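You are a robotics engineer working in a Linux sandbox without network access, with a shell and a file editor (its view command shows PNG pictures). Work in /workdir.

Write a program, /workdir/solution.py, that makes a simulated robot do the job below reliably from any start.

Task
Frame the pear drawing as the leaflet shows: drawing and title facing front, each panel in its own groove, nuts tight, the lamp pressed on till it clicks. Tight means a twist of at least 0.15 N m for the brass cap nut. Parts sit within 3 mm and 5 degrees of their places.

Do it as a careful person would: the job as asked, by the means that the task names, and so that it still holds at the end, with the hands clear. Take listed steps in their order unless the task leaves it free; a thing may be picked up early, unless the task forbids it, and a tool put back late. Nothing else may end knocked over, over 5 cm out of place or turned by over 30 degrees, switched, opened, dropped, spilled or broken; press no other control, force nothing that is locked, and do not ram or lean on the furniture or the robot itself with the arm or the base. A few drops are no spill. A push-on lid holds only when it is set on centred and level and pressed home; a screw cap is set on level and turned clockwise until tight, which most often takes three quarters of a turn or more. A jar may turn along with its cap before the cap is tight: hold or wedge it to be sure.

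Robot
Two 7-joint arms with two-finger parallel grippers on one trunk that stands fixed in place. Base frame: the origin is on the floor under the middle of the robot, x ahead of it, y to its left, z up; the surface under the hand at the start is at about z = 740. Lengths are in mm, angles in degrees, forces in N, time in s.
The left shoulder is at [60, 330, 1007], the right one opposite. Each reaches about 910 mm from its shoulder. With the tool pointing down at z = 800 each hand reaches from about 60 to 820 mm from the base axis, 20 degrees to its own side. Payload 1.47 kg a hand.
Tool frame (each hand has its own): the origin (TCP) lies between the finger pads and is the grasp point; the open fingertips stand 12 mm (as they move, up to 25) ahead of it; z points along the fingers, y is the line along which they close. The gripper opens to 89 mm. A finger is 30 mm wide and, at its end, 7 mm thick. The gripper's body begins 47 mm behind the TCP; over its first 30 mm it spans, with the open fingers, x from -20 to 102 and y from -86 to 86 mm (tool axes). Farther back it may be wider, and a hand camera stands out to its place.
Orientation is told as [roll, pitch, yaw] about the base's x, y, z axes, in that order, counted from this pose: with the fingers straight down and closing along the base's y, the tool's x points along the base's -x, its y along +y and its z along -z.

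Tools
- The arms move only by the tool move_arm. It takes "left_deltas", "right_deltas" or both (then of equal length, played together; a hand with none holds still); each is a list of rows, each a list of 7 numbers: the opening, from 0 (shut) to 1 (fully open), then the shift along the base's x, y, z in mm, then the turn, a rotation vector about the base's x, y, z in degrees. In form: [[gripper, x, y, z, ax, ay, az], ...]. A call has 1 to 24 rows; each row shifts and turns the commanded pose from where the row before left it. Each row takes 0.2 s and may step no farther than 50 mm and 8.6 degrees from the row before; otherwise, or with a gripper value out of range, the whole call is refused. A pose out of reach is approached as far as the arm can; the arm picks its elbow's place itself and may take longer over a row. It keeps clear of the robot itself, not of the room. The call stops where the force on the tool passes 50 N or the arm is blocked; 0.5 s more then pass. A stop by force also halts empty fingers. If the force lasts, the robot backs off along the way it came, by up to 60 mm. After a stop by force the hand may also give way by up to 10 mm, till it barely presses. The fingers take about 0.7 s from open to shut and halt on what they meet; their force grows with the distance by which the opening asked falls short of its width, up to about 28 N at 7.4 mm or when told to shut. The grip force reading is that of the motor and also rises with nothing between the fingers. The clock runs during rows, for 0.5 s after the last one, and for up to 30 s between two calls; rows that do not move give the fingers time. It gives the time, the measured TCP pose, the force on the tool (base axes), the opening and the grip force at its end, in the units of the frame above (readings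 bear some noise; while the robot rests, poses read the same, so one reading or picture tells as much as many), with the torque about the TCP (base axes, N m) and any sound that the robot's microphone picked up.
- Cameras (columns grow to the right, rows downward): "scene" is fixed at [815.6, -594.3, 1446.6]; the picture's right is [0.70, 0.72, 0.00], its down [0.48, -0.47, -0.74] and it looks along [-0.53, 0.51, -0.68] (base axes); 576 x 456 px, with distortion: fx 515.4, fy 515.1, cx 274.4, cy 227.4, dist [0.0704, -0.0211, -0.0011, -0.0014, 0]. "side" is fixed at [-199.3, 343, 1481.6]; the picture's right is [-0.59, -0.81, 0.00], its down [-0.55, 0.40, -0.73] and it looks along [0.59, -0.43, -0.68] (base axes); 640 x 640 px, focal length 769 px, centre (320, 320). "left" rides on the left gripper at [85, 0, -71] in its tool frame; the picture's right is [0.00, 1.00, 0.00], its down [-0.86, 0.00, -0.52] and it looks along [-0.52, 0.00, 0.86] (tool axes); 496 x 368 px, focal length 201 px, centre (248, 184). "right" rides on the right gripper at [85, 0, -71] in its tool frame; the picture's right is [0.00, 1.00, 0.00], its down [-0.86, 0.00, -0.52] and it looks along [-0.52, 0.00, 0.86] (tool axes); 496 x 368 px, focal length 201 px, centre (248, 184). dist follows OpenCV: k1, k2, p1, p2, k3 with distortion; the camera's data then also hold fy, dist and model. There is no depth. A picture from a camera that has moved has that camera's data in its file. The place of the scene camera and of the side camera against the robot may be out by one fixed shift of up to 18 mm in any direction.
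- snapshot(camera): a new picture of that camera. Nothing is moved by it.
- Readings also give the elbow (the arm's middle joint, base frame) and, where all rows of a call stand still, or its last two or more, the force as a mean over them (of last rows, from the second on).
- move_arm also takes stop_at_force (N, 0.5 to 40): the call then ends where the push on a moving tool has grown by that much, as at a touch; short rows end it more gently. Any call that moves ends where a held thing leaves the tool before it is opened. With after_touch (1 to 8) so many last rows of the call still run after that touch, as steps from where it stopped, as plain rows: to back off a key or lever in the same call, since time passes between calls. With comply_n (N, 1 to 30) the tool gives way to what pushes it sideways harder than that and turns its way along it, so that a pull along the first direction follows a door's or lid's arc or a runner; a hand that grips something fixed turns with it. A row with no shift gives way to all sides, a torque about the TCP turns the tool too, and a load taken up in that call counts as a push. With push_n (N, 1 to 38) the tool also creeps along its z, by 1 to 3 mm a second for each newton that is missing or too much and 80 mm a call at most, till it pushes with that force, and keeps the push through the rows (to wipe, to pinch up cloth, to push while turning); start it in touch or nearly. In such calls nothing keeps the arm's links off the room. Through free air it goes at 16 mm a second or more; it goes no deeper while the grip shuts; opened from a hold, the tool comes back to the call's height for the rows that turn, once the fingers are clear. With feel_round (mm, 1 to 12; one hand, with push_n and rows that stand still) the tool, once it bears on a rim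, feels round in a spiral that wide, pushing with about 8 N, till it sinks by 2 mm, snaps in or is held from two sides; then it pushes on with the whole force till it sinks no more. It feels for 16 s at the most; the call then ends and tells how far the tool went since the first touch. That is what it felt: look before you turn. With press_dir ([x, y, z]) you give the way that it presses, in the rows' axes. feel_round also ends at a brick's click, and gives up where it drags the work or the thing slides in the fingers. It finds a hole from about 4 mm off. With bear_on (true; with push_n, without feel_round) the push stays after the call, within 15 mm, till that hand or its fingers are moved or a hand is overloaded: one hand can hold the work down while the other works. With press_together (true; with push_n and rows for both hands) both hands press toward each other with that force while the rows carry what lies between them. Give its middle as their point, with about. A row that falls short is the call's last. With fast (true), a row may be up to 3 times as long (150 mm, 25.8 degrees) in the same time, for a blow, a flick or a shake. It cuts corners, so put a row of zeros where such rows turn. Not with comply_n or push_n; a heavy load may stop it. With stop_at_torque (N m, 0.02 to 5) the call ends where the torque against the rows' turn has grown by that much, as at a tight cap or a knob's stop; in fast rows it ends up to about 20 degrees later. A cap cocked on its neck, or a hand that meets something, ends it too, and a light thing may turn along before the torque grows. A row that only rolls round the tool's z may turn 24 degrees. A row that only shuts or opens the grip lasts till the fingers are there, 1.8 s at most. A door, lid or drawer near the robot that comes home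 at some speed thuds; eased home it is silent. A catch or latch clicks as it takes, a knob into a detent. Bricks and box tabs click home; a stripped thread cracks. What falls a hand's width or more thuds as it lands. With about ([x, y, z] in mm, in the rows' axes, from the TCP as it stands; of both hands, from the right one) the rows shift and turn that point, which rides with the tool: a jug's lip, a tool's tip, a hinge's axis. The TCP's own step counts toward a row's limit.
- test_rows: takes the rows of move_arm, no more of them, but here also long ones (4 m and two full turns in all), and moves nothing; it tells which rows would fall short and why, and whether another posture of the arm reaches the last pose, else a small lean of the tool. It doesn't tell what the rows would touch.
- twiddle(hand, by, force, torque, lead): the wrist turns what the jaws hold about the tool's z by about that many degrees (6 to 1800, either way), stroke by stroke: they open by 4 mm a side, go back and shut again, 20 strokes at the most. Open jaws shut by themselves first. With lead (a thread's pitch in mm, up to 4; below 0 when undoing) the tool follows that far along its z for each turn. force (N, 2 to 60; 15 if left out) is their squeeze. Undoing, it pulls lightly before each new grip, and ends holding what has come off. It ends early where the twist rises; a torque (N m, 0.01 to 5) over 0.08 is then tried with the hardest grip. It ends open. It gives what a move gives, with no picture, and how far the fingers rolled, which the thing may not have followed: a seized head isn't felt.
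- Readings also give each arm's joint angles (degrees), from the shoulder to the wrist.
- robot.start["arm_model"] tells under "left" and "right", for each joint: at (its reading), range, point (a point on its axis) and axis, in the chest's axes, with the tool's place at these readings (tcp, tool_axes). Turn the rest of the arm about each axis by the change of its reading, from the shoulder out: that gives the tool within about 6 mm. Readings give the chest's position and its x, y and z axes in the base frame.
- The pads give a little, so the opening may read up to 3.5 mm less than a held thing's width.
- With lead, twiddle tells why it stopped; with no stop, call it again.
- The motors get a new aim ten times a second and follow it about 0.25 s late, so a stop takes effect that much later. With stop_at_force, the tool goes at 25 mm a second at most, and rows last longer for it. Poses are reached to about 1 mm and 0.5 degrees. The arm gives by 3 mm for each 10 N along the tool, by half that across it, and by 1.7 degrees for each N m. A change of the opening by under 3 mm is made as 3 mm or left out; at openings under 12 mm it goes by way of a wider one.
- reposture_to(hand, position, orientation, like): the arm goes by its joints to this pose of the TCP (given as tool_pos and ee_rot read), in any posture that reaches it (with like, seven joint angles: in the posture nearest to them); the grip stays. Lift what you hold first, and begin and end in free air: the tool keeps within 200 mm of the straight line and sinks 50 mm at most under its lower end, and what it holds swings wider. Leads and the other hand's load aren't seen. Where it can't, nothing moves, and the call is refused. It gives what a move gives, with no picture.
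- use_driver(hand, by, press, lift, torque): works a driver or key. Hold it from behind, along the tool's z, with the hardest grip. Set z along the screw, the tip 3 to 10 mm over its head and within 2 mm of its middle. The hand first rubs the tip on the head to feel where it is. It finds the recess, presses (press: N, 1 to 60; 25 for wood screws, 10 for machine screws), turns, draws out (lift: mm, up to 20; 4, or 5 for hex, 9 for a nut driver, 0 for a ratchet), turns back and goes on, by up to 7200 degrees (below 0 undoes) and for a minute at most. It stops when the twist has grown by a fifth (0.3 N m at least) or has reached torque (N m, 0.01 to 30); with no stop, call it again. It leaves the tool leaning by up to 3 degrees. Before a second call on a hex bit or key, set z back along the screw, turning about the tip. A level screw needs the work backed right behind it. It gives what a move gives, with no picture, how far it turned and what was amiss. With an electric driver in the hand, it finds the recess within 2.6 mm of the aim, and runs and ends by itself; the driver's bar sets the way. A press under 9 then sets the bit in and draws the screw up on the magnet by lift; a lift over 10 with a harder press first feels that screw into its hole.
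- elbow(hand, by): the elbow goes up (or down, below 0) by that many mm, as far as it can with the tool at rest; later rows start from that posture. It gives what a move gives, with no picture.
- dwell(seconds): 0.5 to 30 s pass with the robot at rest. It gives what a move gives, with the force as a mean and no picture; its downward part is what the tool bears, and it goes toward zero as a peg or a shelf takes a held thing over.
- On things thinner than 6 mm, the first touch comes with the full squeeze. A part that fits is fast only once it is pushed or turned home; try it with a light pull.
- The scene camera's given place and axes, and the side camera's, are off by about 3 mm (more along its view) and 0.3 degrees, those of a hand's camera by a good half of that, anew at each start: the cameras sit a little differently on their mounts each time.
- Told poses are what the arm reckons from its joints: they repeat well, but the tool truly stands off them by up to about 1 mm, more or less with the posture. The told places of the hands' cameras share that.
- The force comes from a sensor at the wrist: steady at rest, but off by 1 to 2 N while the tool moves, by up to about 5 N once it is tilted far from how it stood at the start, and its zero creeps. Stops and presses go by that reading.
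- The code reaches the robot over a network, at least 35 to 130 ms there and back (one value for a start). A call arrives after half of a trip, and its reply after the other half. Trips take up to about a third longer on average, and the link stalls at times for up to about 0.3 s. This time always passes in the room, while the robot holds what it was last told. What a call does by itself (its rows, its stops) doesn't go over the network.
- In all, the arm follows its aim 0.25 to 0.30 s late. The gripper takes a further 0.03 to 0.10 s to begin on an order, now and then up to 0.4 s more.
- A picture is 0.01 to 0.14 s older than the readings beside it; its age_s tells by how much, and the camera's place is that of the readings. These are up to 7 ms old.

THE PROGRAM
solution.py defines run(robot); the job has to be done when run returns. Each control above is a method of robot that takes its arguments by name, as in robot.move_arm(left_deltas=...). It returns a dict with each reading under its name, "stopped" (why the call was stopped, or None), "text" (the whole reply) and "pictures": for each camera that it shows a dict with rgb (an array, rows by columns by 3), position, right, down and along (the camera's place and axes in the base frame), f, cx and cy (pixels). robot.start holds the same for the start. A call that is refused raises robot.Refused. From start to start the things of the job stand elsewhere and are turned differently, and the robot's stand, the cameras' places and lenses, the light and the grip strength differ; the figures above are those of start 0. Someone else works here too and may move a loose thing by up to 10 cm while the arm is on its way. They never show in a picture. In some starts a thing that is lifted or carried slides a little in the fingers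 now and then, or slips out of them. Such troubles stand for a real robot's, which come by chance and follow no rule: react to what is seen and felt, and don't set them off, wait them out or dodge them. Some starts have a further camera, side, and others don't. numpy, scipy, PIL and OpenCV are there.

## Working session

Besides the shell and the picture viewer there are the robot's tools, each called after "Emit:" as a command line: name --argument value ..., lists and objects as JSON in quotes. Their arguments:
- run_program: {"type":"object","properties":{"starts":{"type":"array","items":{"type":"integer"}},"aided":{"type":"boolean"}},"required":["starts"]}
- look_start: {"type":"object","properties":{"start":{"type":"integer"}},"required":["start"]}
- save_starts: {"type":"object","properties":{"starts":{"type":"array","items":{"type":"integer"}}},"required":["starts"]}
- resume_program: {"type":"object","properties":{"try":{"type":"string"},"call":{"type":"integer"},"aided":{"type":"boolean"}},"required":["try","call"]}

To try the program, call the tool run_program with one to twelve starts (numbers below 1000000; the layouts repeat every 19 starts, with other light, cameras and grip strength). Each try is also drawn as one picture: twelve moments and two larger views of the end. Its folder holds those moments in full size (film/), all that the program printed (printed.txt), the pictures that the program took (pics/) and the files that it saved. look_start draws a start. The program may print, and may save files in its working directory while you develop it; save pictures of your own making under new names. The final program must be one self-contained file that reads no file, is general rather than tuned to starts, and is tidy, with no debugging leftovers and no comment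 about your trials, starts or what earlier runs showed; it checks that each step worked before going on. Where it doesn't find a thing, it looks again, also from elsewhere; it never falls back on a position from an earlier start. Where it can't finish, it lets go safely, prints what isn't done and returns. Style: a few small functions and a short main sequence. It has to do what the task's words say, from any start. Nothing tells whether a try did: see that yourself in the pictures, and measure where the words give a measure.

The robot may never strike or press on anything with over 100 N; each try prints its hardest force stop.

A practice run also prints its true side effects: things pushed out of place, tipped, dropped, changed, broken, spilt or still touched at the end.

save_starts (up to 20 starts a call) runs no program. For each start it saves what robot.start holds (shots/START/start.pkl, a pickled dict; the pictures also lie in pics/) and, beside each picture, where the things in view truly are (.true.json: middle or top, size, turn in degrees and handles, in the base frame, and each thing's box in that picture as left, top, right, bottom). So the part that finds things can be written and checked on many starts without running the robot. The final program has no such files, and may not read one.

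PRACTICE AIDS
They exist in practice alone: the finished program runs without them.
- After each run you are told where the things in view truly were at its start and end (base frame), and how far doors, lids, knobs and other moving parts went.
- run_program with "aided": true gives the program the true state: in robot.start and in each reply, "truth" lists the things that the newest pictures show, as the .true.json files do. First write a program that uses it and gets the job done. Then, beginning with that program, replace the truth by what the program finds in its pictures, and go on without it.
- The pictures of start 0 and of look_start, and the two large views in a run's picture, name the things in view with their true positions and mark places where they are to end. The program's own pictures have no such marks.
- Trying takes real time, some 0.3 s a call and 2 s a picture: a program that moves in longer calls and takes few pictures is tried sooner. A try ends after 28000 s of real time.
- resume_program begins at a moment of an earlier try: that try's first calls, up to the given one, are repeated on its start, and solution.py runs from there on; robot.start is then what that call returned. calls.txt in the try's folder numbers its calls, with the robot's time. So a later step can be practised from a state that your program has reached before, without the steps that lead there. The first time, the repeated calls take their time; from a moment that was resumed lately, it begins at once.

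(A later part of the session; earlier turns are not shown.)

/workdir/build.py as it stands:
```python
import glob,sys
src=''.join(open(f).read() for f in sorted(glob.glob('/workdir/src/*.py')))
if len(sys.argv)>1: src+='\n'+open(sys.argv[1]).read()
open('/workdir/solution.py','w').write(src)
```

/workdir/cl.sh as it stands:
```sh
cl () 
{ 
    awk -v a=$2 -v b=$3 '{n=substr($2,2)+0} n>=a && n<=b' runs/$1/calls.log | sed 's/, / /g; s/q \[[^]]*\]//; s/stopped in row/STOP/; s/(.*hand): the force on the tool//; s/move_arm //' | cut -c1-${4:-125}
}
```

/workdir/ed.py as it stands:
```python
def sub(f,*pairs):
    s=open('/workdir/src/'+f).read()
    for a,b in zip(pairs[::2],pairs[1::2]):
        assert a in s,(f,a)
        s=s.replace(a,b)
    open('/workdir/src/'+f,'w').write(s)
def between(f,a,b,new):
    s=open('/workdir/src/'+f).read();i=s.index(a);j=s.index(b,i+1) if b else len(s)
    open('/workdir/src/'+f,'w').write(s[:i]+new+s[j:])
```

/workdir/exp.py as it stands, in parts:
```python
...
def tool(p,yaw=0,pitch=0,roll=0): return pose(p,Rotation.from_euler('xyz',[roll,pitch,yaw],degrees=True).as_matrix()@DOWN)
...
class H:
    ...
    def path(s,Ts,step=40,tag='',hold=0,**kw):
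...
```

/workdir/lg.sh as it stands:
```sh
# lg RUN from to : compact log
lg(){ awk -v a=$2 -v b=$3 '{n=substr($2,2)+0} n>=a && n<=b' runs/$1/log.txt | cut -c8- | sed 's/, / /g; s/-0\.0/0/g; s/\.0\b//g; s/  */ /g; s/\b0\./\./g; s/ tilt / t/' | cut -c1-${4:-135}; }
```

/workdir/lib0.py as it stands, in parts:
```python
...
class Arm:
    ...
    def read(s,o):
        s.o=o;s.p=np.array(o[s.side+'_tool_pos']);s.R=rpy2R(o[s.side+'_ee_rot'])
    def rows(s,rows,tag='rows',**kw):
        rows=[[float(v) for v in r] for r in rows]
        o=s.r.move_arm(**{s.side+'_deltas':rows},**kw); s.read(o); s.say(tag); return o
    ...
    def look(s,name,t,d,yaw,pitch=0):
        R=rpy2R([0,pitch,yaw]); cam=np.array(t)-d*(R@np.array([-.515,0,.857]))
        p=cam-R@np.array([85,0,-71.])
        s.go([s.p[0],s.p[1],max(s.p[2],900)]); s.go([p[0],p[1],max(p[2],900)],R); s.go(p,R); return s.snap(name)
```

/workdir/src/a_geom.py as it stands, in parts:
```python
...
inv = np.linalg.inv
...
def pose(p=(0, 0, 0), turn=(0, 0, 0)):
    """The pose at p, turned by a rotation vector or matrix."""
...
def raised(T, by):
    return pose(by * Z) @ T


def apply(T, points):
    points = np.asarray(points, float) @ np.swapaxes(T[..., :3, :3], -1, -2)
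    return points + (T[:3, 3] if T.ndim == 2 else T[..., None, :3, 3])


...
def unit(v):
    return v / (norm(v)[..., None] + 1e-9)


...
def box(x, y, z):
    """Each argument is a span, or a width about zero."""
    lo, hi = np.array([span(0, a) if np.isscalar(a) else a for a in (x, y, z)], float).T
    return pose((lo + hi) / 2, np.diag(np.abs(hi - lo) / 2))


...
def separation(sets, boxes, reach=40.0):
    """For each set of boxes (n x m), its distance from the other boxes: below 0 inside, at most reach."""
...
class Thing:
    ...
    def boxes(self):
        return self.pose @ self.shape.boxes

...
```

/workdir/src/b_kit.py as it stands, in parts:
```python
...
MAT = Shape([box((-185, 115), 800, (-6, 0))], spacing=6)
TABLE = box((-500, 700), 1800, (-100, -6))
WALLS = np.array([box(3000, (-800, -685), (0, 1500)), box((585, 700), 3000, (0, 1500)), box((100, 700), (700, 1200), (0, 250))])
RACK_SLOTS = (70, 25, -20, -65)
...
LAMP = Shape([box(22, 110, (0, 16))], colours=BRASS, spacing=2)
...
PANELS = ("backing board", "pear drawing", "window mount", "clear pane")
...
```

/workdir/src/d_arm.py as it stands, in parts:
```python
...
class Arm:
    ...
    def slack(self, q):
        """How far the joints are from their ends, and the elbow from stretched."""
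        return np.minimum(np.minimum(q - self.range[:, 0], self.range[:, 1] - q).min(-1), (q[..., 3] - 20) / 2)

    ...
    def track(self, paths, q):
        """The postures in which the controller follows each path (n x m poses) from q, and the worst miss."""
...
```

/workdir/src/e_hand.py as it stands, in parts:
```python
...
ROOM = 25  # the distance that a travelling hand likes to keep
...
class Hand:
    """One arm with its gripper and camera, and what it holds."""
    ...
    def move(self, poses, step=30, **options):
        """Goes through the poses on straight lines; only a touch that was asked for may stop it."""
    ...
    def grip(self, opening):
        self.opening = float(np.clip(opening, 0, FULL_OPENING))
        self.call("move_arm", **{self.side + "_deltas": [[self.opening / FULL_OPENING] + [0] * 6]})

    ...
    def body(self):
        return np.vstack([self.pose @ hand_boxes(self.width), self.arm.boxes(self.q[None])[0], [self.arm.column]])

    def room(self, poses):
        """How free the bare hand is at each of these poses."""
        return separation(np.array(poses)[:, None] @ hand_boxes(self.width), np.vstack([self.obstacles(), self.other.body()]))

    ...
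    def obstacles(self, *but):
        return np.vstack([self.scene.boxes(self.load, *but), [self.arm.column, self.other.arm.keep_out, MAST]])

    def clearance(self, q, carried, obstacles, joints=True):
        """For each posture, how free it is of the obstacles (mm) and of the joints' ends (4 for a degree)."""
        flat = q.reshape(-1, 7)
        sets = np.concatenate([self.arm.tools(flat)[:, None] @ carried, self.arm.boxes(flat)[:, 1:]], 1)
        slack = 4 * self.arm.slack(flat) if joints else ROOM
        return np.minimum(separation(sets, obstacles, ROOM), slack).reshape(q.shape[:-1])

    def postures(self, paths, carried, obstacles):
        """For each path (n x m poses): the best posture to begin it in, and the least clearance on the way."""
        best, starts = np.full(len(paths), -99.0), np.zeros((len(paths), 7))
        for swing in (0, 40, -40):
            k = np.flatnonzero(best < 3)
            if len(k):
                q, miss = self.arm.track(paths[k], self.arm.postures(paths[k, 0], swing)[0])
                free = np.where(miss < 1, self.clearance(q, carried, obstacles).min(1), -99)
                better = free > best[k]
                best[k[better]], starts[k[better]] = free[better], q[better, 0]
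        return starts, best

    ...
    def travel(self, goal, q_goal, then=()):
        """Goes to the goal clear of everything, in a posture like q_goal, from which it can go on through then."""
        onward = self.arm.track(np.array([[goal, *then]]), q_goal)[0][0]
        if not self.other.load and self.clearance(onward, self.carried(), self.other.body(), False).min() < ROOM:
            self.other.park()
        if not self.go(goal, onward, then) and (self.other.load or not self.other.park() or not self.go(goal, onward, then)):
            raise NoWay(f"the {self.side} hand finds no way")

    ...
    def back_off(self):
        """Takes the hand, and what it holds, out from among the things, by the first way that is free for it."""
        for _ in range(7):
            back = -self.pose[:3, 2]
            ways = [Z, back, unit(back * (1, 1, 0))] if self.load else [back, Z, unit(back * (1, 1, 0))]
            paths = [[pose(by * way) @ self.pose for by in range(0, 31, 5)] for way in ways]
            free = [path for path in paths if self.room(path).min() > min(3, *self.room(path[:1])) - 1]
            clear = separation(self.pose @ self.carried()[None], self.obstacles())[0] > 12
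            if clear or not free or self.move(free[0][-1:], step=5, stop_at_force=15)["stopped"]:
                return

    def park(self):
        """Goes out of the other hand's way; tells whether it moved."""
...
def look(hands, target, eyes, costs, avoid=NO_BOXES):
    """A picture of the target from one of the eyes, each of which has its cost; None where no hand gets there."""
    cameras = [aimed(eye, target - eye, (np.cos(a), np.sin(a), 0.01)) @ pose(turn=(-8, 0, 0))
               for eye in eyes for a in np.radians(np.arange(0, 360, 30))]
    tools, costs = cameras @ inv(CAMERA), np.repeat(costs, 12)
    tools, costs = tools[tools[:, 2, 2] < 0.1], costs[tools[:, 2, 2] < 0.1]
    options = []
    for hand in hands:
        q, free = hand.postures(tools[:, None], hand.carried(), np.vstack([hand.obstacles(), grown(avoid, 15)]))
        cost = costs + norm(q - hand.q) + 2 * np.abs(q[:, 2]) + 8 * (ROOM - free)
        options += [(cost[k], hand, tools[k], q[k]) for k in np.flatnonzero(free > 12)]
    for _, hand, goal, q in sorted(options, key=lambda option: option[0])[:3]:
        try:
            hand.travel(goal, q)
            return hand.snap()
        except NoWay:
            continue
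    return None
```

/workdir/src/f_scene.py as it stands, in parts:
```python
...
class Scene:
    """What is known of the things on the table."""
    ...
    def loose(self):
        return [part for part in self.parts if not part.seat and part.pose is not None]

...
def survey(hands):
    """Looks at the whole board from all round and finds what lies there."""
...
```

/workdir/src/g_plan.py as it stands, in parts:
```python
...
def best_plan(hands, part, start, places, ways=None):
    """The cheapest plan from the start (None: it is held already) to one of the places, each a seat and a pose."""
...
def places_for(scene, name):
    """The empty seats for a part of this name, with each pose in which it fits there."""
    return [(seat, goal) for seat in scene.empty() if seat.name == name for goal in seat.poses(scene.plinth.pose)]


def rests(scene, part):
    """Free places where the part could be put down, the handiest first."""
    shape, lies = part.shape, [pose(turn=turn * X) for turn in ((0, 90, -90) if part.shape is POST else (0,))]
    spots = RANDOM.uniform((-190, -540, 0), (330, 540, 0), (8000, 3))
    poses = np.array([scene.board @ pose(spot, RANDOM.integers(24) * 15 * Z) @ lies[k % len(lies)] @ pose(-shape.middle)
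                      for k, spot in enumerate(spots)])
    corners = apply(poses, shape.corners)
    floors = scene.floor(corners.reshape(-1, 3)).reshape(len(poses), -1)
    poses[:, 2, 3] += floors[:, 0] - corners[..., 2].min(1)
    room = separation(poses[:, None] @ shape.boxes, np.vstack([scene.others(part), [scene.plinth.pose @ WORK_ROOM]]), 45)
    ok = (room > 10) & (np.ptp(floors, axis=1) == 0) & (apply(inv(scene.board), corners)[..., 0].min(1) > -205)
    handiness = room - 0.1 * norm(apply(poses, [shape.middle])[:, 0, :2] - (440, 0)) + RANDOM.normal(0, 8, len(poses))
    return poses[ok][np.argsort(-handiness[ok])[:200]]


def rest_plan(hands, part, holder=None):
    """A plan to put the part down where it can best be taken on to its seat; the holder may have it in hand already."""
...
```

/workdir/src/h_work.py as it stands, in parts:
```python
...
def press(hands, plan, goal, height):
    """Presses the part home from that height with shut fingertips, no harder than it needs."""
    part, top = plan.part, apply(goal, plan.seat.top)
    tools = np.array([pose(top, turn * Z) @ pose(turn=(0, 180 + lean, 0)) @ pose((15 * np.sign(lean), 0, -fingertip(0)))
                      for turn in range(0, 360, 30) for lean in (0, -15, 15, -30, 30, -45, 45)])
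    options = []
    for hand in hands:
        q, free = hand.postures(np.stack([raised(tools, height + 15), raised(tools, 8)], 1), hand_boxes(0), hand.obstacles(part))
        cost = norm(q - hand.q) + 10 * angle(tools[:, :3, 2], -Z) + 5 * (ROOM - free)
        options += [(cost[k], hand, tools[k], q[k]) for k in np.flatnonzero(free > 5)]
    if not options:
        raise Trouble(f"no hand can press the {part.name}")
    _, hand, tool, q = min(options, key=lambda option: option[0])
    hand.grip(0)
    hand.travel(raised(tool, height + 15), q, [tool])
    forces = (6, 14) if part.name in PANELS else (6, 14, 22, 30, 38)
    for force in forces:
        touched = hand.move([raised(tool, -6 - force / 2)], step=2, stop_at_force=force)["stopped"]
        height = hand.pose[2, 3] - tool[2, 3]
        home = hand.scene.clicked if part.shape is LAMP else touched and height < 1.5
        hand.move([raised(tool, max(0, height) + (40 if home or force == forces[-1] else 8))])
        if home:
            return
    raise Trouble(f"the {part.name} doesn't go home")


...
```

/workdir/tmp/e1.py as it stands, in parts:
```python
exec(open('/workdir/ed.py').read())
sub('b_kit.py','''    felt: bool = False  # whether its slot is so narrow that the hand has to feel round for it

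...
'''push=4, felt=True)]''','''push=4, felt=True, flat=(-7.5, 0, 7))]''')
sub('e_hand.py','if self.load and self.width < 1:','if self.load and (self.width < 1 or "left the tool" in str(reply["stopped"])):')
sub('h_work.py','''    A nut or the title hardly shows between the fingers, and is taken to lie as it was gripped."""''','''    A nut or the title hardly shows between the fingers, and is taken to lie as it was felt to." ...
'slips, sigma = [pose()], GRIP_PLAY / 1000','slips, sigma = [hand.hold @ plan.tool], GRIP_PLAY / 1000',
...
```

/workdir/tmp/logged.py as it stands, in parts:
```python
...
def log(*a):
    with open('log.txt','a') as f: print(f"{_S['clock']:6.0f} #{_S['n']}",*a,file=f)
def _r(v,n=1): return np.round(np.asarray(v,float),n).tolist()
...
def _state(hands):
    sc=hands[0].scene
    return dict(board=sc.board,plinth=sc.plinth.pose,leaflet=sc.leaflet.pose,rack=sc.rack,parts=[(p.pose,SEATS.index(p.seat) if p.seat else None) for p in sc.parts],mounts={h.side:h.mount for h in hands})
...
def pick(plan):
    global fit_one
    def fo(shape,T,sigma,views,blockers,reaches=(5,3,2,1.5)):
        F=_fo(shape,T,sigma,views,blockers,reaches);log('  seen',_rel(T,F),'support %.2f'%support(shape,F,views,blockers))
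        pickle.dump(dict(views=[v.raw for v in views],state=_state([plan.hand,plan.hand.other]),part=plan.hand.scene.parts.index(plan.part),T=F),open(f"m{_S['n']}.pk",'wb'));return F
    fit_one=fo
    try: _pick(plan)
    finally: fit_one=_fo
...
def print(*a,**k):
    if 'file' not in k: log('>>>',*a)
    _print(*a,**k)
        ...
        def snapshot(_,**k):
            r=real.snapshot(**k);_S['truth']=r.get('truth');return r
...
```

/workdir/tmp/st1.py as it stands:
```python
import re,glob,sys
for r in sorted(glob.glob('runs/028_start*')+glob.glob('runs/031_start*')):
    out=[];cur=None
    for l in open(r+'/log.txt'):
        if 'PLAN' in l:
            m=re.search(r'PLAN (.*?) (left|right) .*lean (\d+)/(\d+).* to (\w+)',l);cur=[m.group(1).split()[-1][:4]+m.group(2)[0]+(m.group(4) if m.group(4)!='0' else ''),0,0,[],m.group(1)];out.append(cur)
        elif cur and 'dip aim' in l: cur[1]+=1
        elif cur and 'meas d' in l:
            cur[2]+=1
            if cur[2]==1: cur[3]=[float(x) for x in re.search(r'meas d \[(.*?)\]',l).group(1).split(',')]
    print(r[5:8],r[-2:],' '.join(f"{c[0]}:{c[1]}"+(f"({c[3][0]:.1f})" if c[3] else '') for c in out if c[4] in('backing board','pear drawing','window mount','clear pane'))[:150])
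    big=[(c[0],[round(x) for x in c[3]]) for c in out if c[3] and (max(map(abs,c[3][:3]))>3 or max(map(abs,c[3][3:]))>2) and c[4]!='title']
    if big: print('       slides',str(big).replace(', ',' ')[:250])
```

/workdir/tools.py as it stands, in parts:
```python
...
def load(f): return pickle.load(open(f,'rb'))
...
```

```bash
cd /workdir
. ./cl.sh; cl 032_start75 455 463 200; cl 032_start75 485 492 200; cl 032_start75 512 534 170; python - <<'EOF'
import re,glob
exec(open('/workdir/tmp/st1.py').read().replace("glob.glob('runs/028_start*')+glob.glob('runs/031_start*')","glob.glob('runs/032_start*')"))
EOF
```

```text
  1066 #455 r 6  [615.5 -20.0 1091.0] [0.0 -15.5 90.3] F [-1.0 0.3 0.4] M [-0.06 -0.14 -0.02] w 33.6   
  1067 #456 r 1  [615.5 -20.1 1090.9] [0.1 -15.5 90.3] F [-0.6 0.6 -0.1] M [-0.1 -0.09 0.0] w 0.0   
  1072 #457 l 16  [310.8 439.0 1156.9] [0.0 0.2 90.1] F [-0.7 -0.3 0.2] M [0.03 -0.06 0.01] w 35.3   
  1073 #458 r 3  [616.2 4.2 1053.8] [-0.1 0.2 90.2] F [0.6 -0.2 0.1] M [0.0 0.09 0.02] w 0.0   
  1076 #459 r 13 6 [616.5 4.8 1037.1] [-0.2 0.1 90.3] F [0.3 0.0 1.5] M [-0.02 0.03 0.01] w 0.0  STOP 13  changed by as much as was asked; the commanded pose now lies on the row's line as far along as
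  1077 #460 r 1  [616.2 3.8 1045.4] [0.3 0.0 89.8] F [0.3 0.1 0.0] M [-0.03 0.06 0.02] w 0.0   
  1080 #461 r 11 14 [615.7 5.2 1035.3] [-0.6 0.1 89.7] F [-2.7 -1.9 11.5] M [-0.1 0.09 -0.03] w 0.0   {'heard': 'snap'}
  1082 #462 r 2  [616.5 3.1 1062.0] [0.2 0.1 90.4] F [0.4 -0.1 0.3] M [-0.01 0.04 0.01] w 0.0   {'right hand out of reach approached as far as the arm can': 'row 2 (row 2: the arm is stretched; short 
  1085 #463 l 8  [479.0 395.4 1047.5] [-6.9 41.7 115.2] F [-0.5 -0.1 -0.4] M [-0.01 -0.06 0.07] w 35.3   
  1123 #485 r 3  [615.3 -5.7 1053.6] [3.3 14.6 -88.6] F [-0.7 0.5 0.5] M [-0.11 -0.11 -0.03] w 33.9   
  1125 #486 r 6 8 [616.6 0.7 1027.8] [3.2 14.6 -88.6] F [-0.4 0.6 0.3] M [-0.11 -0.06 0.0] w 33.9   
  1126 #487 r 1  [616.4 0.6 1027.8] [3.2 14.6 -88.6] F [-0.8 0.5 0.4] M [-0.12 -0.02 0.0] w 22.4   
  1128 #489 r 7 20 [617.0 0.1 1058.0] [3.2 14.6 -88.6] F [-0.3 0.5 -0.5] M [-0.09 -0.02 -0.01] w 22.4   
  1129 #490 r 1  [616.1 1.4 1072.4] [3.1 14.6 -88.6] F [-0.8 0.6 -0.5] M [-0.11 -0.1 -0.03] w 22.4   
  1130 #491 r 2  [616.5 -1.9 1061.2] [0.1 15.1 -89.9] F [-0.6 0.5 -0.5] M [-0.09 -0.09 -0.01] w 22.4   
  1145 #512 r 1 8 [615.9 -3.3 1041.8] [0.0 16.3 -87.0] F [-0.2 3.7 -0.5] M [0.13 -0.12 0.08] w 22.0   
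  1148 #513 r 12 10 [615.9 -3.9 1032.1] [0.4 16.5 -86.8] F [0.1 5.2 1.3] M [0.19 -0.18 0.14] w 22.0   
  1150 #516 r 1  [616.2 -4.0 1031.8] [0.4 16.6 -86.8] F [-0.5 0.4 -0.1] M [-0.07 -0.07 -0.01] w 34.3   
  1151 #517 r 5  [616.3 -23.3 1086.6] [0.2 16.2 -86.8] F [-0.6 0.5 -0.1] M [-0.08 -0.08 -0.02] w 34.3   
  1153 #518 r 1  [616.3 -23.2 1086.6] [0.2 16.2 -86.8] F [-0.4 0.5 -0.1] M [-0.08 -0.05 -0.01] w 0.0   
  1154 #519 r 3  [616.9 3.6 1057.9] [-0.1 -0.1 -90.1] F [0.2 0.3 -0.4] M [-0.05 0.04 0.0] w 0.0   
  1158 #520 r 15 6 [616.4 3.0 1036.2] [0.0 0.0 -90.1] F [0.2 0.2 0.8] M [-0.05 0.03 0.01] w 0.0  STOP 15  changed by as much as was asked; the commanded pose now lies on 
  1159 #521 r 1  [617.2 3.7 1045.4] [-0.1 0.0 -90.1] F [0.6 0.5 0.0] M [-0.07 0.1 0.02] w 0.0   
  1162 #522 r 11 14 [615.5 3.6 1035.6] [0.4 0.2 -90.1] F [-1.9 -0.9 10.5] M [-0.08 0.08 -0.01] w 0.0   
  1162 #523 r 1  [617.0 3.3 1036.8] [-0.4 -0.5 -90.1] F [0.7 0.3 0.0] M [-0.07 0.1 0.02] w 0.0   
  1164 #524 r 8 22 [615.6 3.0 1035.1] [0.5 0.2 -90.2] F [-2.8 -1.0 14.9] M [-0.18 0.09 -0.04] w 0.0   
  1165 #525 r 1  [616.6 3.1 1036.0] [-0.5 0.1 -89.8] F [-0.3 -0.4 3.7] M [-0.05 0.04 -0.03] w 0.0   
  1168 #526 r 10 30 [616.5 3.4 1034.9] [0.7 0.3 -90.2] F [-6.1 -3.6 24.6] M [-0.22 0.17 -0.07] w 0.0   
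  1169 #527 r 1  [616.4 3.6 1035.3] [-0.2 -0.1 -90.2] F [-3.2 -2.0 12.3] M [-0.11 0.08 -0.04] w 0.0   
  1172 #528 r 12 38 [616.0 3.4 1034.5] [0.9 0.3 -90.3] F [-8.7 -4.3 36.6] M [-0.3 0.23 -0.1] w 0.0   
  1173 #529 r 2  [616.6 2.9 1047.0] [-1.7 -0.8 -89.4] F [-0.1 0.0 0.0] M [-0.01 0.0 0.01] w 0.0   
  1174 #530 r 7 15 [616.6 2.8 1047.0] [-1.7 -0.8 -89.4] F [0.2 0.2 0.1] M [-0.03 0.03 0.01] w 0.0   {'right hand out of reach approached as far as the arm can': 'row 1 (r
  1175 #531 r 7 15 [615.2 2.2 1050.2] [-1.7 -0.8 -89.4] F [0.3 0.1 0.3] M [-0.03 0.06 -0.01] w 0.0   {'right hand out of reach approached as far as the arm can': 'row 2 (
  1176 #532 r 7 15 [613.6 1.1 1053.5] [-1.7 -0.8 -89.4] F [0.2 0.2 0.3] M [-0.03 0.04 0.01] w 0.0   {'right hand out of reach approached as far as the arm can': 'row 2 (r
  1177 #533 r 7 15 [612.9 0.7 1057.4] [-1.6 -0.7 -89.4] F [0.4 0.0 0.1] M [-0.01 0.07 0.01] w 0.0   {'right hand out of reach approached as far as the arm can': 'row 2 (r
  1180 #534 l 12  [489.1 401.6 1051.4] [-19.3 34.9 78.6] F [-0.3 0.1 -0.5] M [-0.04 -0.01 0.04] w 35.3   
032 57 boarl:1(-0.4) drawr:1(-0.0) mounr:1(-0.2) paner:1(-0.1)
032 60 boarl:1(-0.4) drawl:1(0.3) mounl:1(0.2) panel:1(0.5)
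       slides [('postl60' [0 8 -5 3 0 0]) ('postr75' [0 3 0 1 0 0]) ('panel' [0 -2 -8 0 0 0])]
032 74 
032 75 boarl30:1(0.7) drawl30:1(-0.1) mounl30:1(-0.1) panel30:1(0.2)
```

```bash
cd /workdir && . ./lg.sh; grep -h "foot felt\|press " runs/032_*/log.txt | cut -c8-70 | sed 's/top.*//' | tr '\n' ';' | sed 's/  */ /g'; echo; n=$(grep "PLAN backing" runs/032_start57/log.txt | awk '{print substr($2,2)}'); lg 032_start57 $n $((n+70)) 150; grep twiddle runs/032_start57/log.txt | cut -c8-200 | head -7
```

```text
#135 press backing board 36.6 ;#166 press pear drawing 37.8 ;#197 press window mount 36.7 ;#228 press clear pane 37.6 ;#281 foot felt [0.0, -0.0, 0.2];#316 foot felt [0.0, 0.0, -0.3];#396 press lamp 2.2 ;#452 foot felt [-0.5, 0.0, -0.5];#116 press post 4.1 ;#145 press backing board 37.3 ;#176 press pear drawing 36.9 ;#206 press window mount 36.7 ;#236 press clear pane 37.2 ;#286 foot felt [0.0, -0.0, -0.0];#344 foot felt [0.0, -0.0, -0.0];#420 press lamp 2.6 ;#477 foot felt [0.4, -0.0, 0.6];#161 press backing board 38.1 ;#192 press pear drawing 39.1 ;#223 press window mount 38.1 ;#254 press clear pane 38.6 ;#305 foot felt [-0.0, 0.0, 0.3];#366 foot felt [0.0, 0.0, 0.2];#455 press lamp 1.7 ;#517 press lamp 5.5 ;
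#108 meas d [-.1 -.3 -.1 -.4 .1 0] goal [.1 .1 -.1] off [.3 -.2 .3 -.2 0 -.2] sup [.66 .66] 
#108 PLAN backing board left c14 w3 lean 1/0 tip[0 0 114] to backing board [416 -95 784] (1s real 285)
#111 seen [0 0 0 -.2 -.1 -.1] support .74
#115 seen [0 -.1 0 -.1 0 .1] support .68
#126 meas d [-.4 -.9 1 .1 0 0] goal [.2 0 0] off [0 0 185.4 -3.5 0 .1] sup [.54 .7] 
#129 meas d [0 .4 -.5 0 0 0] goal [.2 0 0] off [-.3 -.2 161.9 -4 -.2 0] sup [.29 .69] 
#130 dip aim [.2 0 0] foot [-.5 -.2 132.4] F [.2 .1 -1.2]
#132 meas d [.1 -.4 .4 0 0 0] goal [.1 0 0] off [-.4 -.5 132.8 -.2 .1 0] sup [.59 .69] 
#135 press backing board 36.6 top [416.3 -94.7 932]
#140 PLAN pear drawing right c15 w3 lean 0/0 tip[0 0 114] to pear drawing [409 -95 784] (0s real 374)
#144 seen [.4 -.1 0 0 0 .2] support .60
#148 seen [.1 .2 .1 .2 .1 -.1] support .67
#157 meas d [0 .3 .7 -.1 0 .1] goal [.1 0 -.1] off [-.9 .9 186.4 -4 .3 0] sup [.53 .54] 
#160 meas d [-.1 0 -1 0 0 0] goal [.1 0 -.1] off [.3 -.4 161.1 -3.9 .3 0] sup [.67 .5] 
#161 dip aim [.1 0 -.1] foot [-.1 -.7 131.4] F [.5 -.1 -.5]
#163 meas d [0 -.1 -.3 -.2 0 0] goal [.1 0 -.1] off [-.3 -.9 131.2 -.5 -.1 .1] sup [.64 .36] 
#166 press pear drawing 37.8 top [408.8 -94.8 931.9]
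#171 PLAN window mount right c15 w3 lean 1/0 tip[0 0 114] to window mount [401 -95 784] (0s real 476)
#175 seen [0 -.3 0 .2 .2 0] support .86
#288    ! right twiddle [406.1, -200.2, 981.6] [0.2, 0.2, -0.1] [-0.03, 0.03, -0.01] None {'fingers rolled': 450.0, 'strokes': 4}
#290    ! right twiddle [405.0, -200.5, 980.7] [0.2, 0.2, 0.0] [-0.03, 0.05, 0.0] None {'fingers rolled': 450.0, 'strokes': 4}
#292    ! right twiddle [404.7, -201.4, 979.5] [0.4, -0.3, -0.4] [0.05, 0.07, 0.0] None {'fingers rolled': 450.0, 'strokes': 4}
#294    ! right twiddle [406.3, -200.3, 977.2] [0.4, -0.1, -0.2] [0.01, 0.06, 0.0] None {'fingers rolled': 450.0, 'strokes': 4}
#296    ! right twiddle [404.2, -200.7, 977.3] [0.1, 0.2, 0.0] [-0.03, 0.04, 0.0] the twist at the wrist rose to the torque asked for {'fingers rolled': 385.0, 'strokes': 5}
#323    ! right twiddle [405.1, 11.6, 981.6] [0.5, 0.0, 0.1] [0.0, 0.08, -0.01] None {'fingers rolled': 450.0, 'strokes': 4}
#325    ! right twiddle [405.6, 10.9, 980.1] [0.4, -0.2, -0.2] [0.03, 0.08, -0.01] None {'fingers rolled': 450.0, 'strokes': 4}
```

```bash
cd /workdir && cat > tmp/st2.py <<'EOF'
import re,glob,sys
for r in sorted(glob.glob('runs/0[2-9][0-9]_start*')):
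    if len(sys.argv)>1 and r[5:8]<sys.argv[1]: continue
    try: L=open(r+'/log.txt').read().split('\n');C=open(r+'/calls.log').read().split('\n')
    except Exception: continue
    plan=None
    for k,l in enumerate(L):
        if 'PLAN' in l: plan=l
        if '>>>' in l and ('slipped' in l or 'left the tool' in l):
            n=int(l.split()[1][1:]);n0=int(plan.split()[1][1:])
            cs=[c for c in C if c and n0<int(c.split()[1][1:])<=n]
            pos=[[round(float(x)) for x in re.search(r'\[(.*?)\]',c).group(1).split(',')] for c in cs]
            w=[float(re.search(r' w (\S+)',c).group(1)) for c in cs]
            g=next((i for i in range(1,len(w)) if w[i]<w[i-1]-5),0)
            name=re.search(r'PLAN (.*?) (left|right)',plan).group(1)
            nxt=next((x for x in L[k:] if ' survey ' in x),'')
            print(r[5:],name,'grip',pos[g],'prev',pos[-2],'drop',pos[-1],'calls',len(pos)-g-1,'found',re.findall(r"\('%s', (\[.*?\]|None)"%name,nxt),'|',L[-2][12:50])
EOF
python tmp/st2.py | sed 's/, / /g; s/\.0//g'
```

```text
027_start1 post grip [620 -78 786] prev [620 -79 832] drop [694 -342 873] calls 3 found ['[374 -372 757]' '[712 -308 760]'] | >>> Not done: lamp title
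027_start16 short rail grip [383 -113 811] prev [406 -47 822] drop [404 -48 813] calls 7 found ['None'] | >>> Not done: short rail post post 
028_start21 title grip [310 440 1157] prev [353 246 831] drop [461 -45 830] calls 8 found ['[437 -60 747]'] | >>> Not done: title
028_start29 short rail grip [255 149 774] prev [255 149 774] drop [255 149 803] calls 1 found ['[255 149 755]'] | >>> The drawing is framed.
028_start29 post grip [434 -362 777] prev [434 -362 777] drop [434 -361 806] calls 1 found ['[434 -361 757]'] | >>> The drawing is framed.
031_start38 nut grip [416 -359 774] prev [416 -359 774] drop [416 -359 804] calls 1 found ['[418 -358 756]'] | >>> The drawing is framed.
031_start49 long rail grip [289 -367 775] prev [289 -367 775] drop [289 -367 799] calls 1 found ['[299 84 754]'] | >>> The drawing is framed.
031_start51 short rail grip [596 179 775] prev [596 179 775] drop [596 178 805] calls 1 found ['[596 179 754]'] | >>> The drawing is framed.
031_start51 clear pane grip [525 390 911] prev [525 391 941] drop [525 390 1076] calls 2 found [] | >>> The drawing is framed.
031_start53 window mount grip [310 439 1157] prev [340 240 1074] drop [323 -75 1188] calls 8 found [] | >>> Not done: window mount clear pane
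031_start55 nut grip [462 13 774] prev [462 13 818] drop [444 40 914] calls 3 found ['[495 48 756]' '[520 -295 756]'] | >>> Not done: nut lamp arm lamp tit
032_start74 short rail grip [359 15 775] prev [359 14 819] drop [290 -67 821] calls 3 found ['None'] | >>> Not done: short rail post post 
```

```bash
cd /workdir && python - <<'EOF'
exec(open('/workdir/ed.py').read())
sub('b_kit.py','''TABLE = box((-500, 700), 1800, (-100, -6))
''','''TABLE = box((-500, 700), 1800, (-100, -6))  # with a margin all round
TABLE_EDGE = -225
''')
between('e_hand.py','    def clearance(','    def postures(','''    def clearance(self, q, carried, obstacles, limits=True):
        """For each posture, how free it is of the obstacles (mm) and of its limits: the joints' ends and, with a load, the table's edge."""
        flat = q.reshape(-1, 7)
        tools = self.arm.tools(flat)
        free = [separation(np.concatenate([tools[:, None] @ carried, self.arm.boxes(flat)[:, 1:]], 1), obstacles, ROOM)]
        if limits:
            free.append(4 * self.arm.slack(flat))
        if limits and self.load:
            free.append(6 + (apply(inv(self.scene.board) @ tools @ self.hold, [self.load.shape.middle])[:, 0, 0] - TABLE_EDGE) / 4)
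        return np.min(free, 0).reshape(q.shape[:-1])

''')
sub('e_hand.py','''            paths = [[pose(by * way) @ self.pose for by in range(0, 31, 5)] for way in ways]
            free = [path for path in paths if self.room(path).min() > min(3, *self.room(path[:1])) - 1]
''','''            ways.append(unit((self.arm.shoulder - self.pose[:3, 3]) * (1, 1, 0)))
            paths = np.array([[pose(by * way) @ self.pose for by in range(0, 31, 5)] for way in ways])
            q, miss = self.arm.track(paths, self.q)
            paths = paths[(miss < 1) & (self.arm.slack(q[:, -1]) > 0)]
            free = [path for path in paths if self.room(path).min() > min(3, *self.room(path[:1])) - 1]
''')
sub('h_work.py','np.stack([raised(tools, height + 15), raised(tools, 8)], 1)','np.stack([above, raised(tools, 8)], 1)',
'''    options = []
    for hand in hands:
        q, free = hand.postures(np.stack([above''','''    above, options = raised(tools, height + 18), []
    for hand in hands:
        q, free = hand.postures(np.stack([above''',
'options += [(cost[k], hand, tools[k], q[k]) for k in np.flatnonzero(free > 5)]','options += [(cost[k], hand, tools[k], above[k], q[k]) for k in np.flatnonzero(free > 5)]',
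'''    _, hand, tool, q = min(options, key=lambda option: option[0])
    hand.grip(0)
    hand.travel(raised(tool, height + 15), q, [tool])''','''    _, hand, tool, above, q = min(options, key=lambda option: option[0])
    hand.grip(0)
    hand.travel(above, q, [tool])''',
'hand.move([raised(tool, max(0, height) + (40 if home or force == forces[-1] else 8))])','hand.move([above if home or force == forces[-1] else raised(tool, max(0, height) + 8)])')
sub('g_plan.py','[..., 0].min(1) > -205)','[..., 0].min(1) > TABLE_EDGE + 35)')
EOF
grep -h "out of reach" runs/032_start75/calls.log | sed 's/.*q \[/q [/' | cut -c1-60; grep -h "#458 \|#519 " runs/032_start75/calls.log | sed 's/.*q \[/q [/'; cat tmp/x2.py; python - <<'EOF'
import pickle
s=pickle.load(open('/workdir/shots/0/start.pkl','rb'));print(s['arm_model']['right']['range'])
EOF
```

```text
q [34.0, 55.0, -18.0, 18.0, 15.0, 108.0, 118.0]  {'right han
q [29.0, 54.0, 8.0, 22.0, -6.0, 106.0, -58.0]  {'right hand 
q [29.0, 53.0, 7.0, 23.0, -6.0, 106.0, -58.0]  {'right hand 
q [30.0, 54.0, 7.0, 20.0, -6.0, 108.0, -58.0]  {'right hand 
q [29.0, 52.0, 6.0, 23.0, -5.0, 106.0, -58.0]  {'right hand 
q [39.0, 46.0, -22.0, 37.0, 16.0, 99.0, 116.0]  
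q [28.0, 47.0, 8.0, 33.0, -6.0, 100.0, -57.0]  
import pickle,time,os
_T0=time.time();_S={'clock':0,'n':0,'snaps':[],'k':0}
def log(*a):
    with open('log.txt','a') as f: print(f"{_S['clock']:6.0f} #{_S['n']}",*a,file=f)
def _r(v,n=1): return np.round(np.asarray(v,float),n).tolist()
def _pr(T): return _r(np.r_[T[:3,3],gap(pose(),T)[1]])
def _rel(A,B): return _r(np.r_[gap(A,B)],1)
_vi=View.__init__
def _init(s,picture,hand,rb):
    _vi(s,picture,hand,rb);s.raw=({k:picture[k] for k in('rgb','position','right','down','along','f','cx','cy')},hand.side,rb);s.truth=_S.get('truth')
View.__init__=_init
_call=Hand.call
def _c(s,control,**a):
    rows=a.get(s.side+'_deltas');_S['n']+=1
    try: r=getattr(s.robot,control)(**a)
    except s.robot.Refused as e: log('   ! refused',s.side,control,str(e)[:60],_r(s.q,0),_r(a.get('like',0),0));raise
    _S['clock']=r['clock']
    extra={k:r[k] for k in r if not k.startswith(('left_','right_','left j','right j','chest','text','stopped','pict','clock','truth','stops','head'))}
    if control!='snapshot':
        with open('calls.log','a') as f: print(f"{r['clock']:6.0f} #{_S['n']}",s.side[0],control,len(rows or ()),a.get('stop_at_force',''),r[s.side+'_tool_pos'],r[s.side+'_ee_rot'],'F',r[s.side+'_contact_force'],'M',r[s.side+'_moment'],'w',r[s.side+'_grip_width'],'q',_r(r[s.side+'_joint angles'],0),r['stopped'] or '',extra or '',file=f)
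    if extra or r['stopped'] and "row's line" not in r['stopped'] or control=='twiddle': log('   !',s.side,control,r[s.side+'_tool_pos'],r[s.side+'_contact_force'],r[s.side+'_moment'],r['stopped'],extra)
    class R:
        pass
    real=s.robot;fake=R();fake.Refused=real.Refused;setattr(fake,control,lambda **k:r);s.robot=fake
    try: return _call(s,control,**a)
    finally: s.robot=real
Hand.call=_c
def _state(hands):
    sc=hands[0].scene
    return dict(board=sc.board,plinth=sc.plinth.pose,leaflet=sc.leaflet.pose,rack=sc.rack,parts=[(p.pose,SEATS.index(p.seat) if p.seat else None) for p in sc.parts],mounts={h.side:h.mount for h in hands})
_find=Scene.find
def _f(s,views):
    _S['k']+=1;pickle.dump([v.raw for v in views],open('survey.pk' if not s.known else f"resurvey{_S['k']}.pk",'wb'));_find(s,views)
    log('survey',len(views),_r(s.plinth.pose[:2,3]),[(p.name,None if p.pose is None else _r(p.middle,0)) for p in s.parts if not p.seat and p.name not in PANELS])
Scene.find=_f
_np=next_plan
def next_plan(hands,name):
    pickle.dump(_state(hands),open(f"state{_S['n']}.pk",'wb'));t=time.time()
    p=_np(hands,name);a,b=p.part.pose@p.tool,p.goal@p.tool
    log(f"PLAN {p.part.name} {p.hand.side} c{p.cost:.0f} w{p.width:.0f} lean {angle(a[:3,2],-Z):.0f}/{angle(b[:3,2],-Z):.0f} tip{_r(apply(p.tool,(0,0,fingertip(p.width))),0)} to {p.seat.name} {_r(p.goal[:3,3],0)} ({time.time()-t:.0f}s, real {time.time()-_T0:.0f})")
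    return p
_fo=fit_one
_pick=pick
def pick(plan):
    global fit_one
    def fo(shape,T,sigma,views,blockers,reaches=(5,3,2,1.5)):
        F=_fo(shape,T,sigma,views,blockers,reaches);log('  seen',_rel(T,F),'support %.2f'%support(shape,F,views,blockers))
        pickle.dump(dict(views=[v.raw for v in views],state=_state([plan.hand,plan.hand.other]),part=plan.hand.scene.parts.index(plan.part),T=F),open(f"m{_S['n']}.pk",'wb'));return F
    fit_one=fo
    try: _pick(plan)
    finally: fit_one=_fo
_measure=measure
def measure(plan,views,sigma,frame,guesses):
    st=_state([plan.hand,plan.hand.other]);T,goal=_measure(plan,views,sigma,frame,guesses);b=plan.hand.scene.others(plan.part)
    log('  meas d',_rel(plan.part.pose,T),'goal',_r(goal[:3,3]-plan.goal[:3,3]),'off',_rel(goal,T),'sup',[round(support(plan.part.shape,T,[v],b),2).item() for v in views],_tr(plan.part,T,views))
    pickle.dump(dict(views=[v.raw for v in views],backs=[v.backdrop and v.backdrop.raw for v in views],truth=[v.truth for v in views],state=st,part=plan.hand.scene.parts.index(plan.part),T=T,goal=plan.goal,seat=SEATS.index(plan.seat) if plan.seat in SEATS else None,sigma=sigma,frame=frame,guesses=guesses,side=plan.hand.side),open(f"m{_S['n']}.pk",'wb'))
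    return T,goal
_print=print
def print(*a,**k):
    if 'file' not in k: log('>>>',*a)
    _print(*a,**k)
_snap=Hand.snap
def _s(s):
    _S['n']+=1;real=s.robot
    class R:
        def snapshot(_,**k):
            r=real.snapshot(**k);_S['truth']=r.get('truth');return r
    s.robot=R()
    try: return _snap(s)
    finally: s.robot=real
def _tr(part,T,views):
    ts=[t for v in views for t in (v.truth or ()) if isinstance(t,dict) and part.name.split()[0] in t['name'] and 'centre' in t]
    if not ts: return ''
    c=apply(T,(part.shape.corners.min(0)+part.shape.corners.max(0))/2);t=min(ts,key=lambda t:norm(c-t['centre']))
    return f"err {_r(c-t['centre'])} tilt {t.get('tilt')}"
_press=press
def press(hands,plan,goal,height):
    log('  press',plan.part.name,_r(height),'top',_r(apply(goal,plan.seat.top)));_press(hands,plan,goal,height)
_dip=dip
def dip(plan,aim,height):
    _dip(plan,aim,height);h=plan.hand
    log('  dip aim',_r(aim-plan.goal[:3,3]),'foot',_r(plan.part.pose[:3,3]-plan.goal[:3,3]),'F',_r(h.force))
Hand.snap=_s
_fg=find_grooves
def find_grooves(hands,post,views):
    global grooviness
    g=grooviness;V=[]
    def gg(*a): V.append(round(float(g(*a)),1));return V[-1]
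    grooviness=gg
    try: _fg(hands,post,views)
    finally: grooviness=g
    log('  grooves',V)
_pd=Hand.push_down
def _p(s,**k):
    _pd(s,**k);log('  push',k,_r(s.load.pose[:3,3]),'F',_r(s.force))
Hand.push_down=_p

_np2=next_plan
def next_plan(hands,name):
    sc=hands[0].scene
    if name!='title':
        ghosts=boxes_of(p for p in sc.parts if p.name!='title')
        for seat in SEATS[:-1]:
            p=[q for q in sc.parts if q.name==seat.name and not q.seat][0];p.pose,p.seat=seat.poses(sc.board)[0],seat
        _o=sc.others;sc.others=lambda *b:np.vstack([_o(*b),ghosts])
    return _np2(hands,'title')
_dip2=dip
def dip(plan,aim,height):
    off=np.r_[np.random.default_rng(_S['n']).normal(0,1.3,2),0]*plan.seat.felt;log('  offset',_r(off));_dip2(plan,aim+off,height)
[[-175.0, 175.0], [-116.0, 118.0], [-175.0, 175.0], [-3.0, 181.0], [-175.0, 175.0], [-95.0, 178.0], [-175.0, 175.0]]
```

```bash
cd /workdir && python - <<'EOF'
exec(open('/workdir/ed.py').read())
sub('h_work.py','''        touched = hand.move([raised(tool, -6 - force / 2)], step=2, stop_at_force=force)["stopped"]
        height = hand.pose[2, 3] - tool[2, 3]
        home = hand.scene.clicked if part.shape is LAMP else touched and height < 1.5
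''','''        deep = raised(tool, -6 - force / 2)
        touched = hand.move([deep], step=2, stop_at_force=force)["stopped"]
        height = hand.pose[2, 3] - tool[2, 3]
        home = hand.scene.clicked if part.shape is LAMP else touched and height < 1.5
        if not touched:
            hand.pose = deep  # the arm has given way, and rows count from where it was told to go
''')
sub('d_arm.py','(q[..., 3] - 20) / 2','(q[..., 3] - 23) / 2')
EOF
python build.py tmp/logged.py && (python dry.py 17 > tmp/o1 2>&1 & python dry.py 18 > tmp/o2 2>&1; wait; tail -n 3 tmp/o1 tmp/o2; grep -h "PLAN" /tmp/dry17/log.txt /tmp/dry18/log.txt | cut -c13-110 | sed 's/tip.*\] to/to/; s/\.0//g')
```

```text
==> tmp/o1 <==
The drawing is framed.
17 clock 2171 calls 414

==> tmp/o2 <==
The drawing is framed.
18 clock 2261 calls 461
LAN short rail right c16 w40 lean 8/0 to short rail [555, -95, 768] (1s,
LAN post right c16 w22 lean 30/30 to post [555, 11, 754] (4s, real 13)
LAN post right c25 w40 lean 15/75 to post [555, -201, 754] (1s, real 20)
PLAN backing board left c16 w3 lean 15/15 to backing board [566, -95, 7
PLAN pear drawing right c17 w3 lean 15/15 to pear drawing [558, -95, 784
PLAN window mount right c17 w3 lean 15/15 to window mount [551, -95, 784
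PLAN clear pane left c18 w3 lean 15/15 to clear pane [543, -95, 784] 
PLAN long rail left c16 w40 lean 0/0 to long rail [555, -95, 933] (1s, r
PLAN nut right c5 w24 lean 0/0 to nut [555, -201, 949] (5s, real 73)
PLAN nut right c5 w24 lean 0/0 to nut [555, 11, 949] (2s, real 80)
PLAN lamp arm right c16 w12 lean 0/0 to lamp arm [555, -95, 949] (3s, r
PLAN lamp right c17 w22 lean 0/0 to lamp [516, -95, 998] (1s, real 92)
PLAN title left c52 w60 lean 45/45 to title [519, -95, 761] (2s, real 98
LAN short rail right c21 w40 lean 0/0 to short rail [656, 5, 768] (1s, r
LAN post right c17 w40 lean 30/30 to post [656, -101, 754] (6s, real 21
LAN post right c25 w22 lean 45/45 to post [656, 112, 754] (2s, real 28
PLAN backing board left c19 w3 lean 30/30 to backing board [667, 5, 784.
PLAN pear drawing left c20 w3 lean 30/30 to pear drawing [659, 5, 784] 
PLAN window mount left c20 w3 lean 30/30 to window mount [652, 5, 784] 
PLAN clear pane left c20 w3 lean 30/30 to clear pane [644, 5, 784] (1s,
PLAN long rail left c20 w40 lean 15/15 to long rail [656, 5, 933] (1s, re
PLAN nut right c5 w24 lean 0/0 to nut [656, -101, 949] (5s, real 70)
PLAN nut right c11 w24 lean 0/0 to rest [505, -20, 746] (19s, real 94)
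PLAN nut left c5 w24 lean 0/0 to nut [656, 111, 949] (2s, real 101)
PLAN lamp arm right c17 w12 lean 15/15 to lamp arm [656, 5, 949] (2s, r
PLAN lamp right c21 w22 lean 15/15 to lamp [617, 5, 998] (1s, real 115)
PLAN title right c50 w60 lean 35/35 to title [620, 5, 761] (3s, real 125
```

```bash
cd /workdir && cat tmp/logged.py > tmp/x3.py && cat >> tmp/x3.py <<'EOF'

def run(robot):
    scene = Scene()
    hands = [Hand(robot, side, scene) for side in ("left", "right")]
    hands[0].other, hands[1].other = hands[1], hands[0]
    survey(hands);rng=np.random.default_rng(int(abs(hands[0].pose[0,3])*10))
    panels=abs(scene.board[0,3]-500)<20
    names=list(PANELS) if panels else ['nut','nut','lamp arm','lamp','title','long rail']
    done=[]
    for name in names:
        try:
            part=[p for p in scene.loose() if p.name==name and p not in done][0];done.append(part)
            plan=best_plan(hands,part,part.pose,places_for(scene,name)) or rest_plan(hands,part)
            pick(plan);hand=plan.hand
            over=raised(plan.goal,plan.seat.depth+plan.seat.hover)@inv(hand.hold)
            hand.other.park()
            route=hand.route(over,plan.postures[-1],np.vstack([hand.obstacles(),hand.other.body()]));path=hand.rows(route)
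            k=int(rng.uniform(.15,.8)*len(path))+1;hand.move(path[:k]);hand.load=None;hand.opening=plan.width+20
            log('let go',name,_r(part.middle,0));hand.move(path[k:k+3]);part.pose=None
            hand.move([raised(hand.pose,max(0,1060-hand.pose[2,3]))])
        except (Trouble,IndexError) as e: print(name,e)
    survey(hands);T={}
    for k,c in enumerate(('scene','left','right')):
        for t in robot.snapshot(camera=c)['truth']:
            if isinstance(t,dict): T[t['name'],tuple(t['centre'])]=t
    for t in T.values():
        if any(n.split()[-1] in t['name'] for n in names):
            log({k:v for k,v in t.items() if k!='box'});c=np.array(t['centre']);V=[]
            for turn in (0,120,240):
                eyes=[apply(pose(c,(turn+d)*Z)@pose(turn=up*Y),-(300 if panels else 190)*X) for d in (0,-30,30) for up in (50,70)]
                v=look(hands,c,eyes,60*np.arange(6))
                if v: V.append(v.raw)
            pickle.dump(dict(views=V,truth=t,state=_state(hands)),open(f"close{_S['n']}.pk",'wb'))
EOF
python build.py tmp/x3.py
```

```text
(no output)
```

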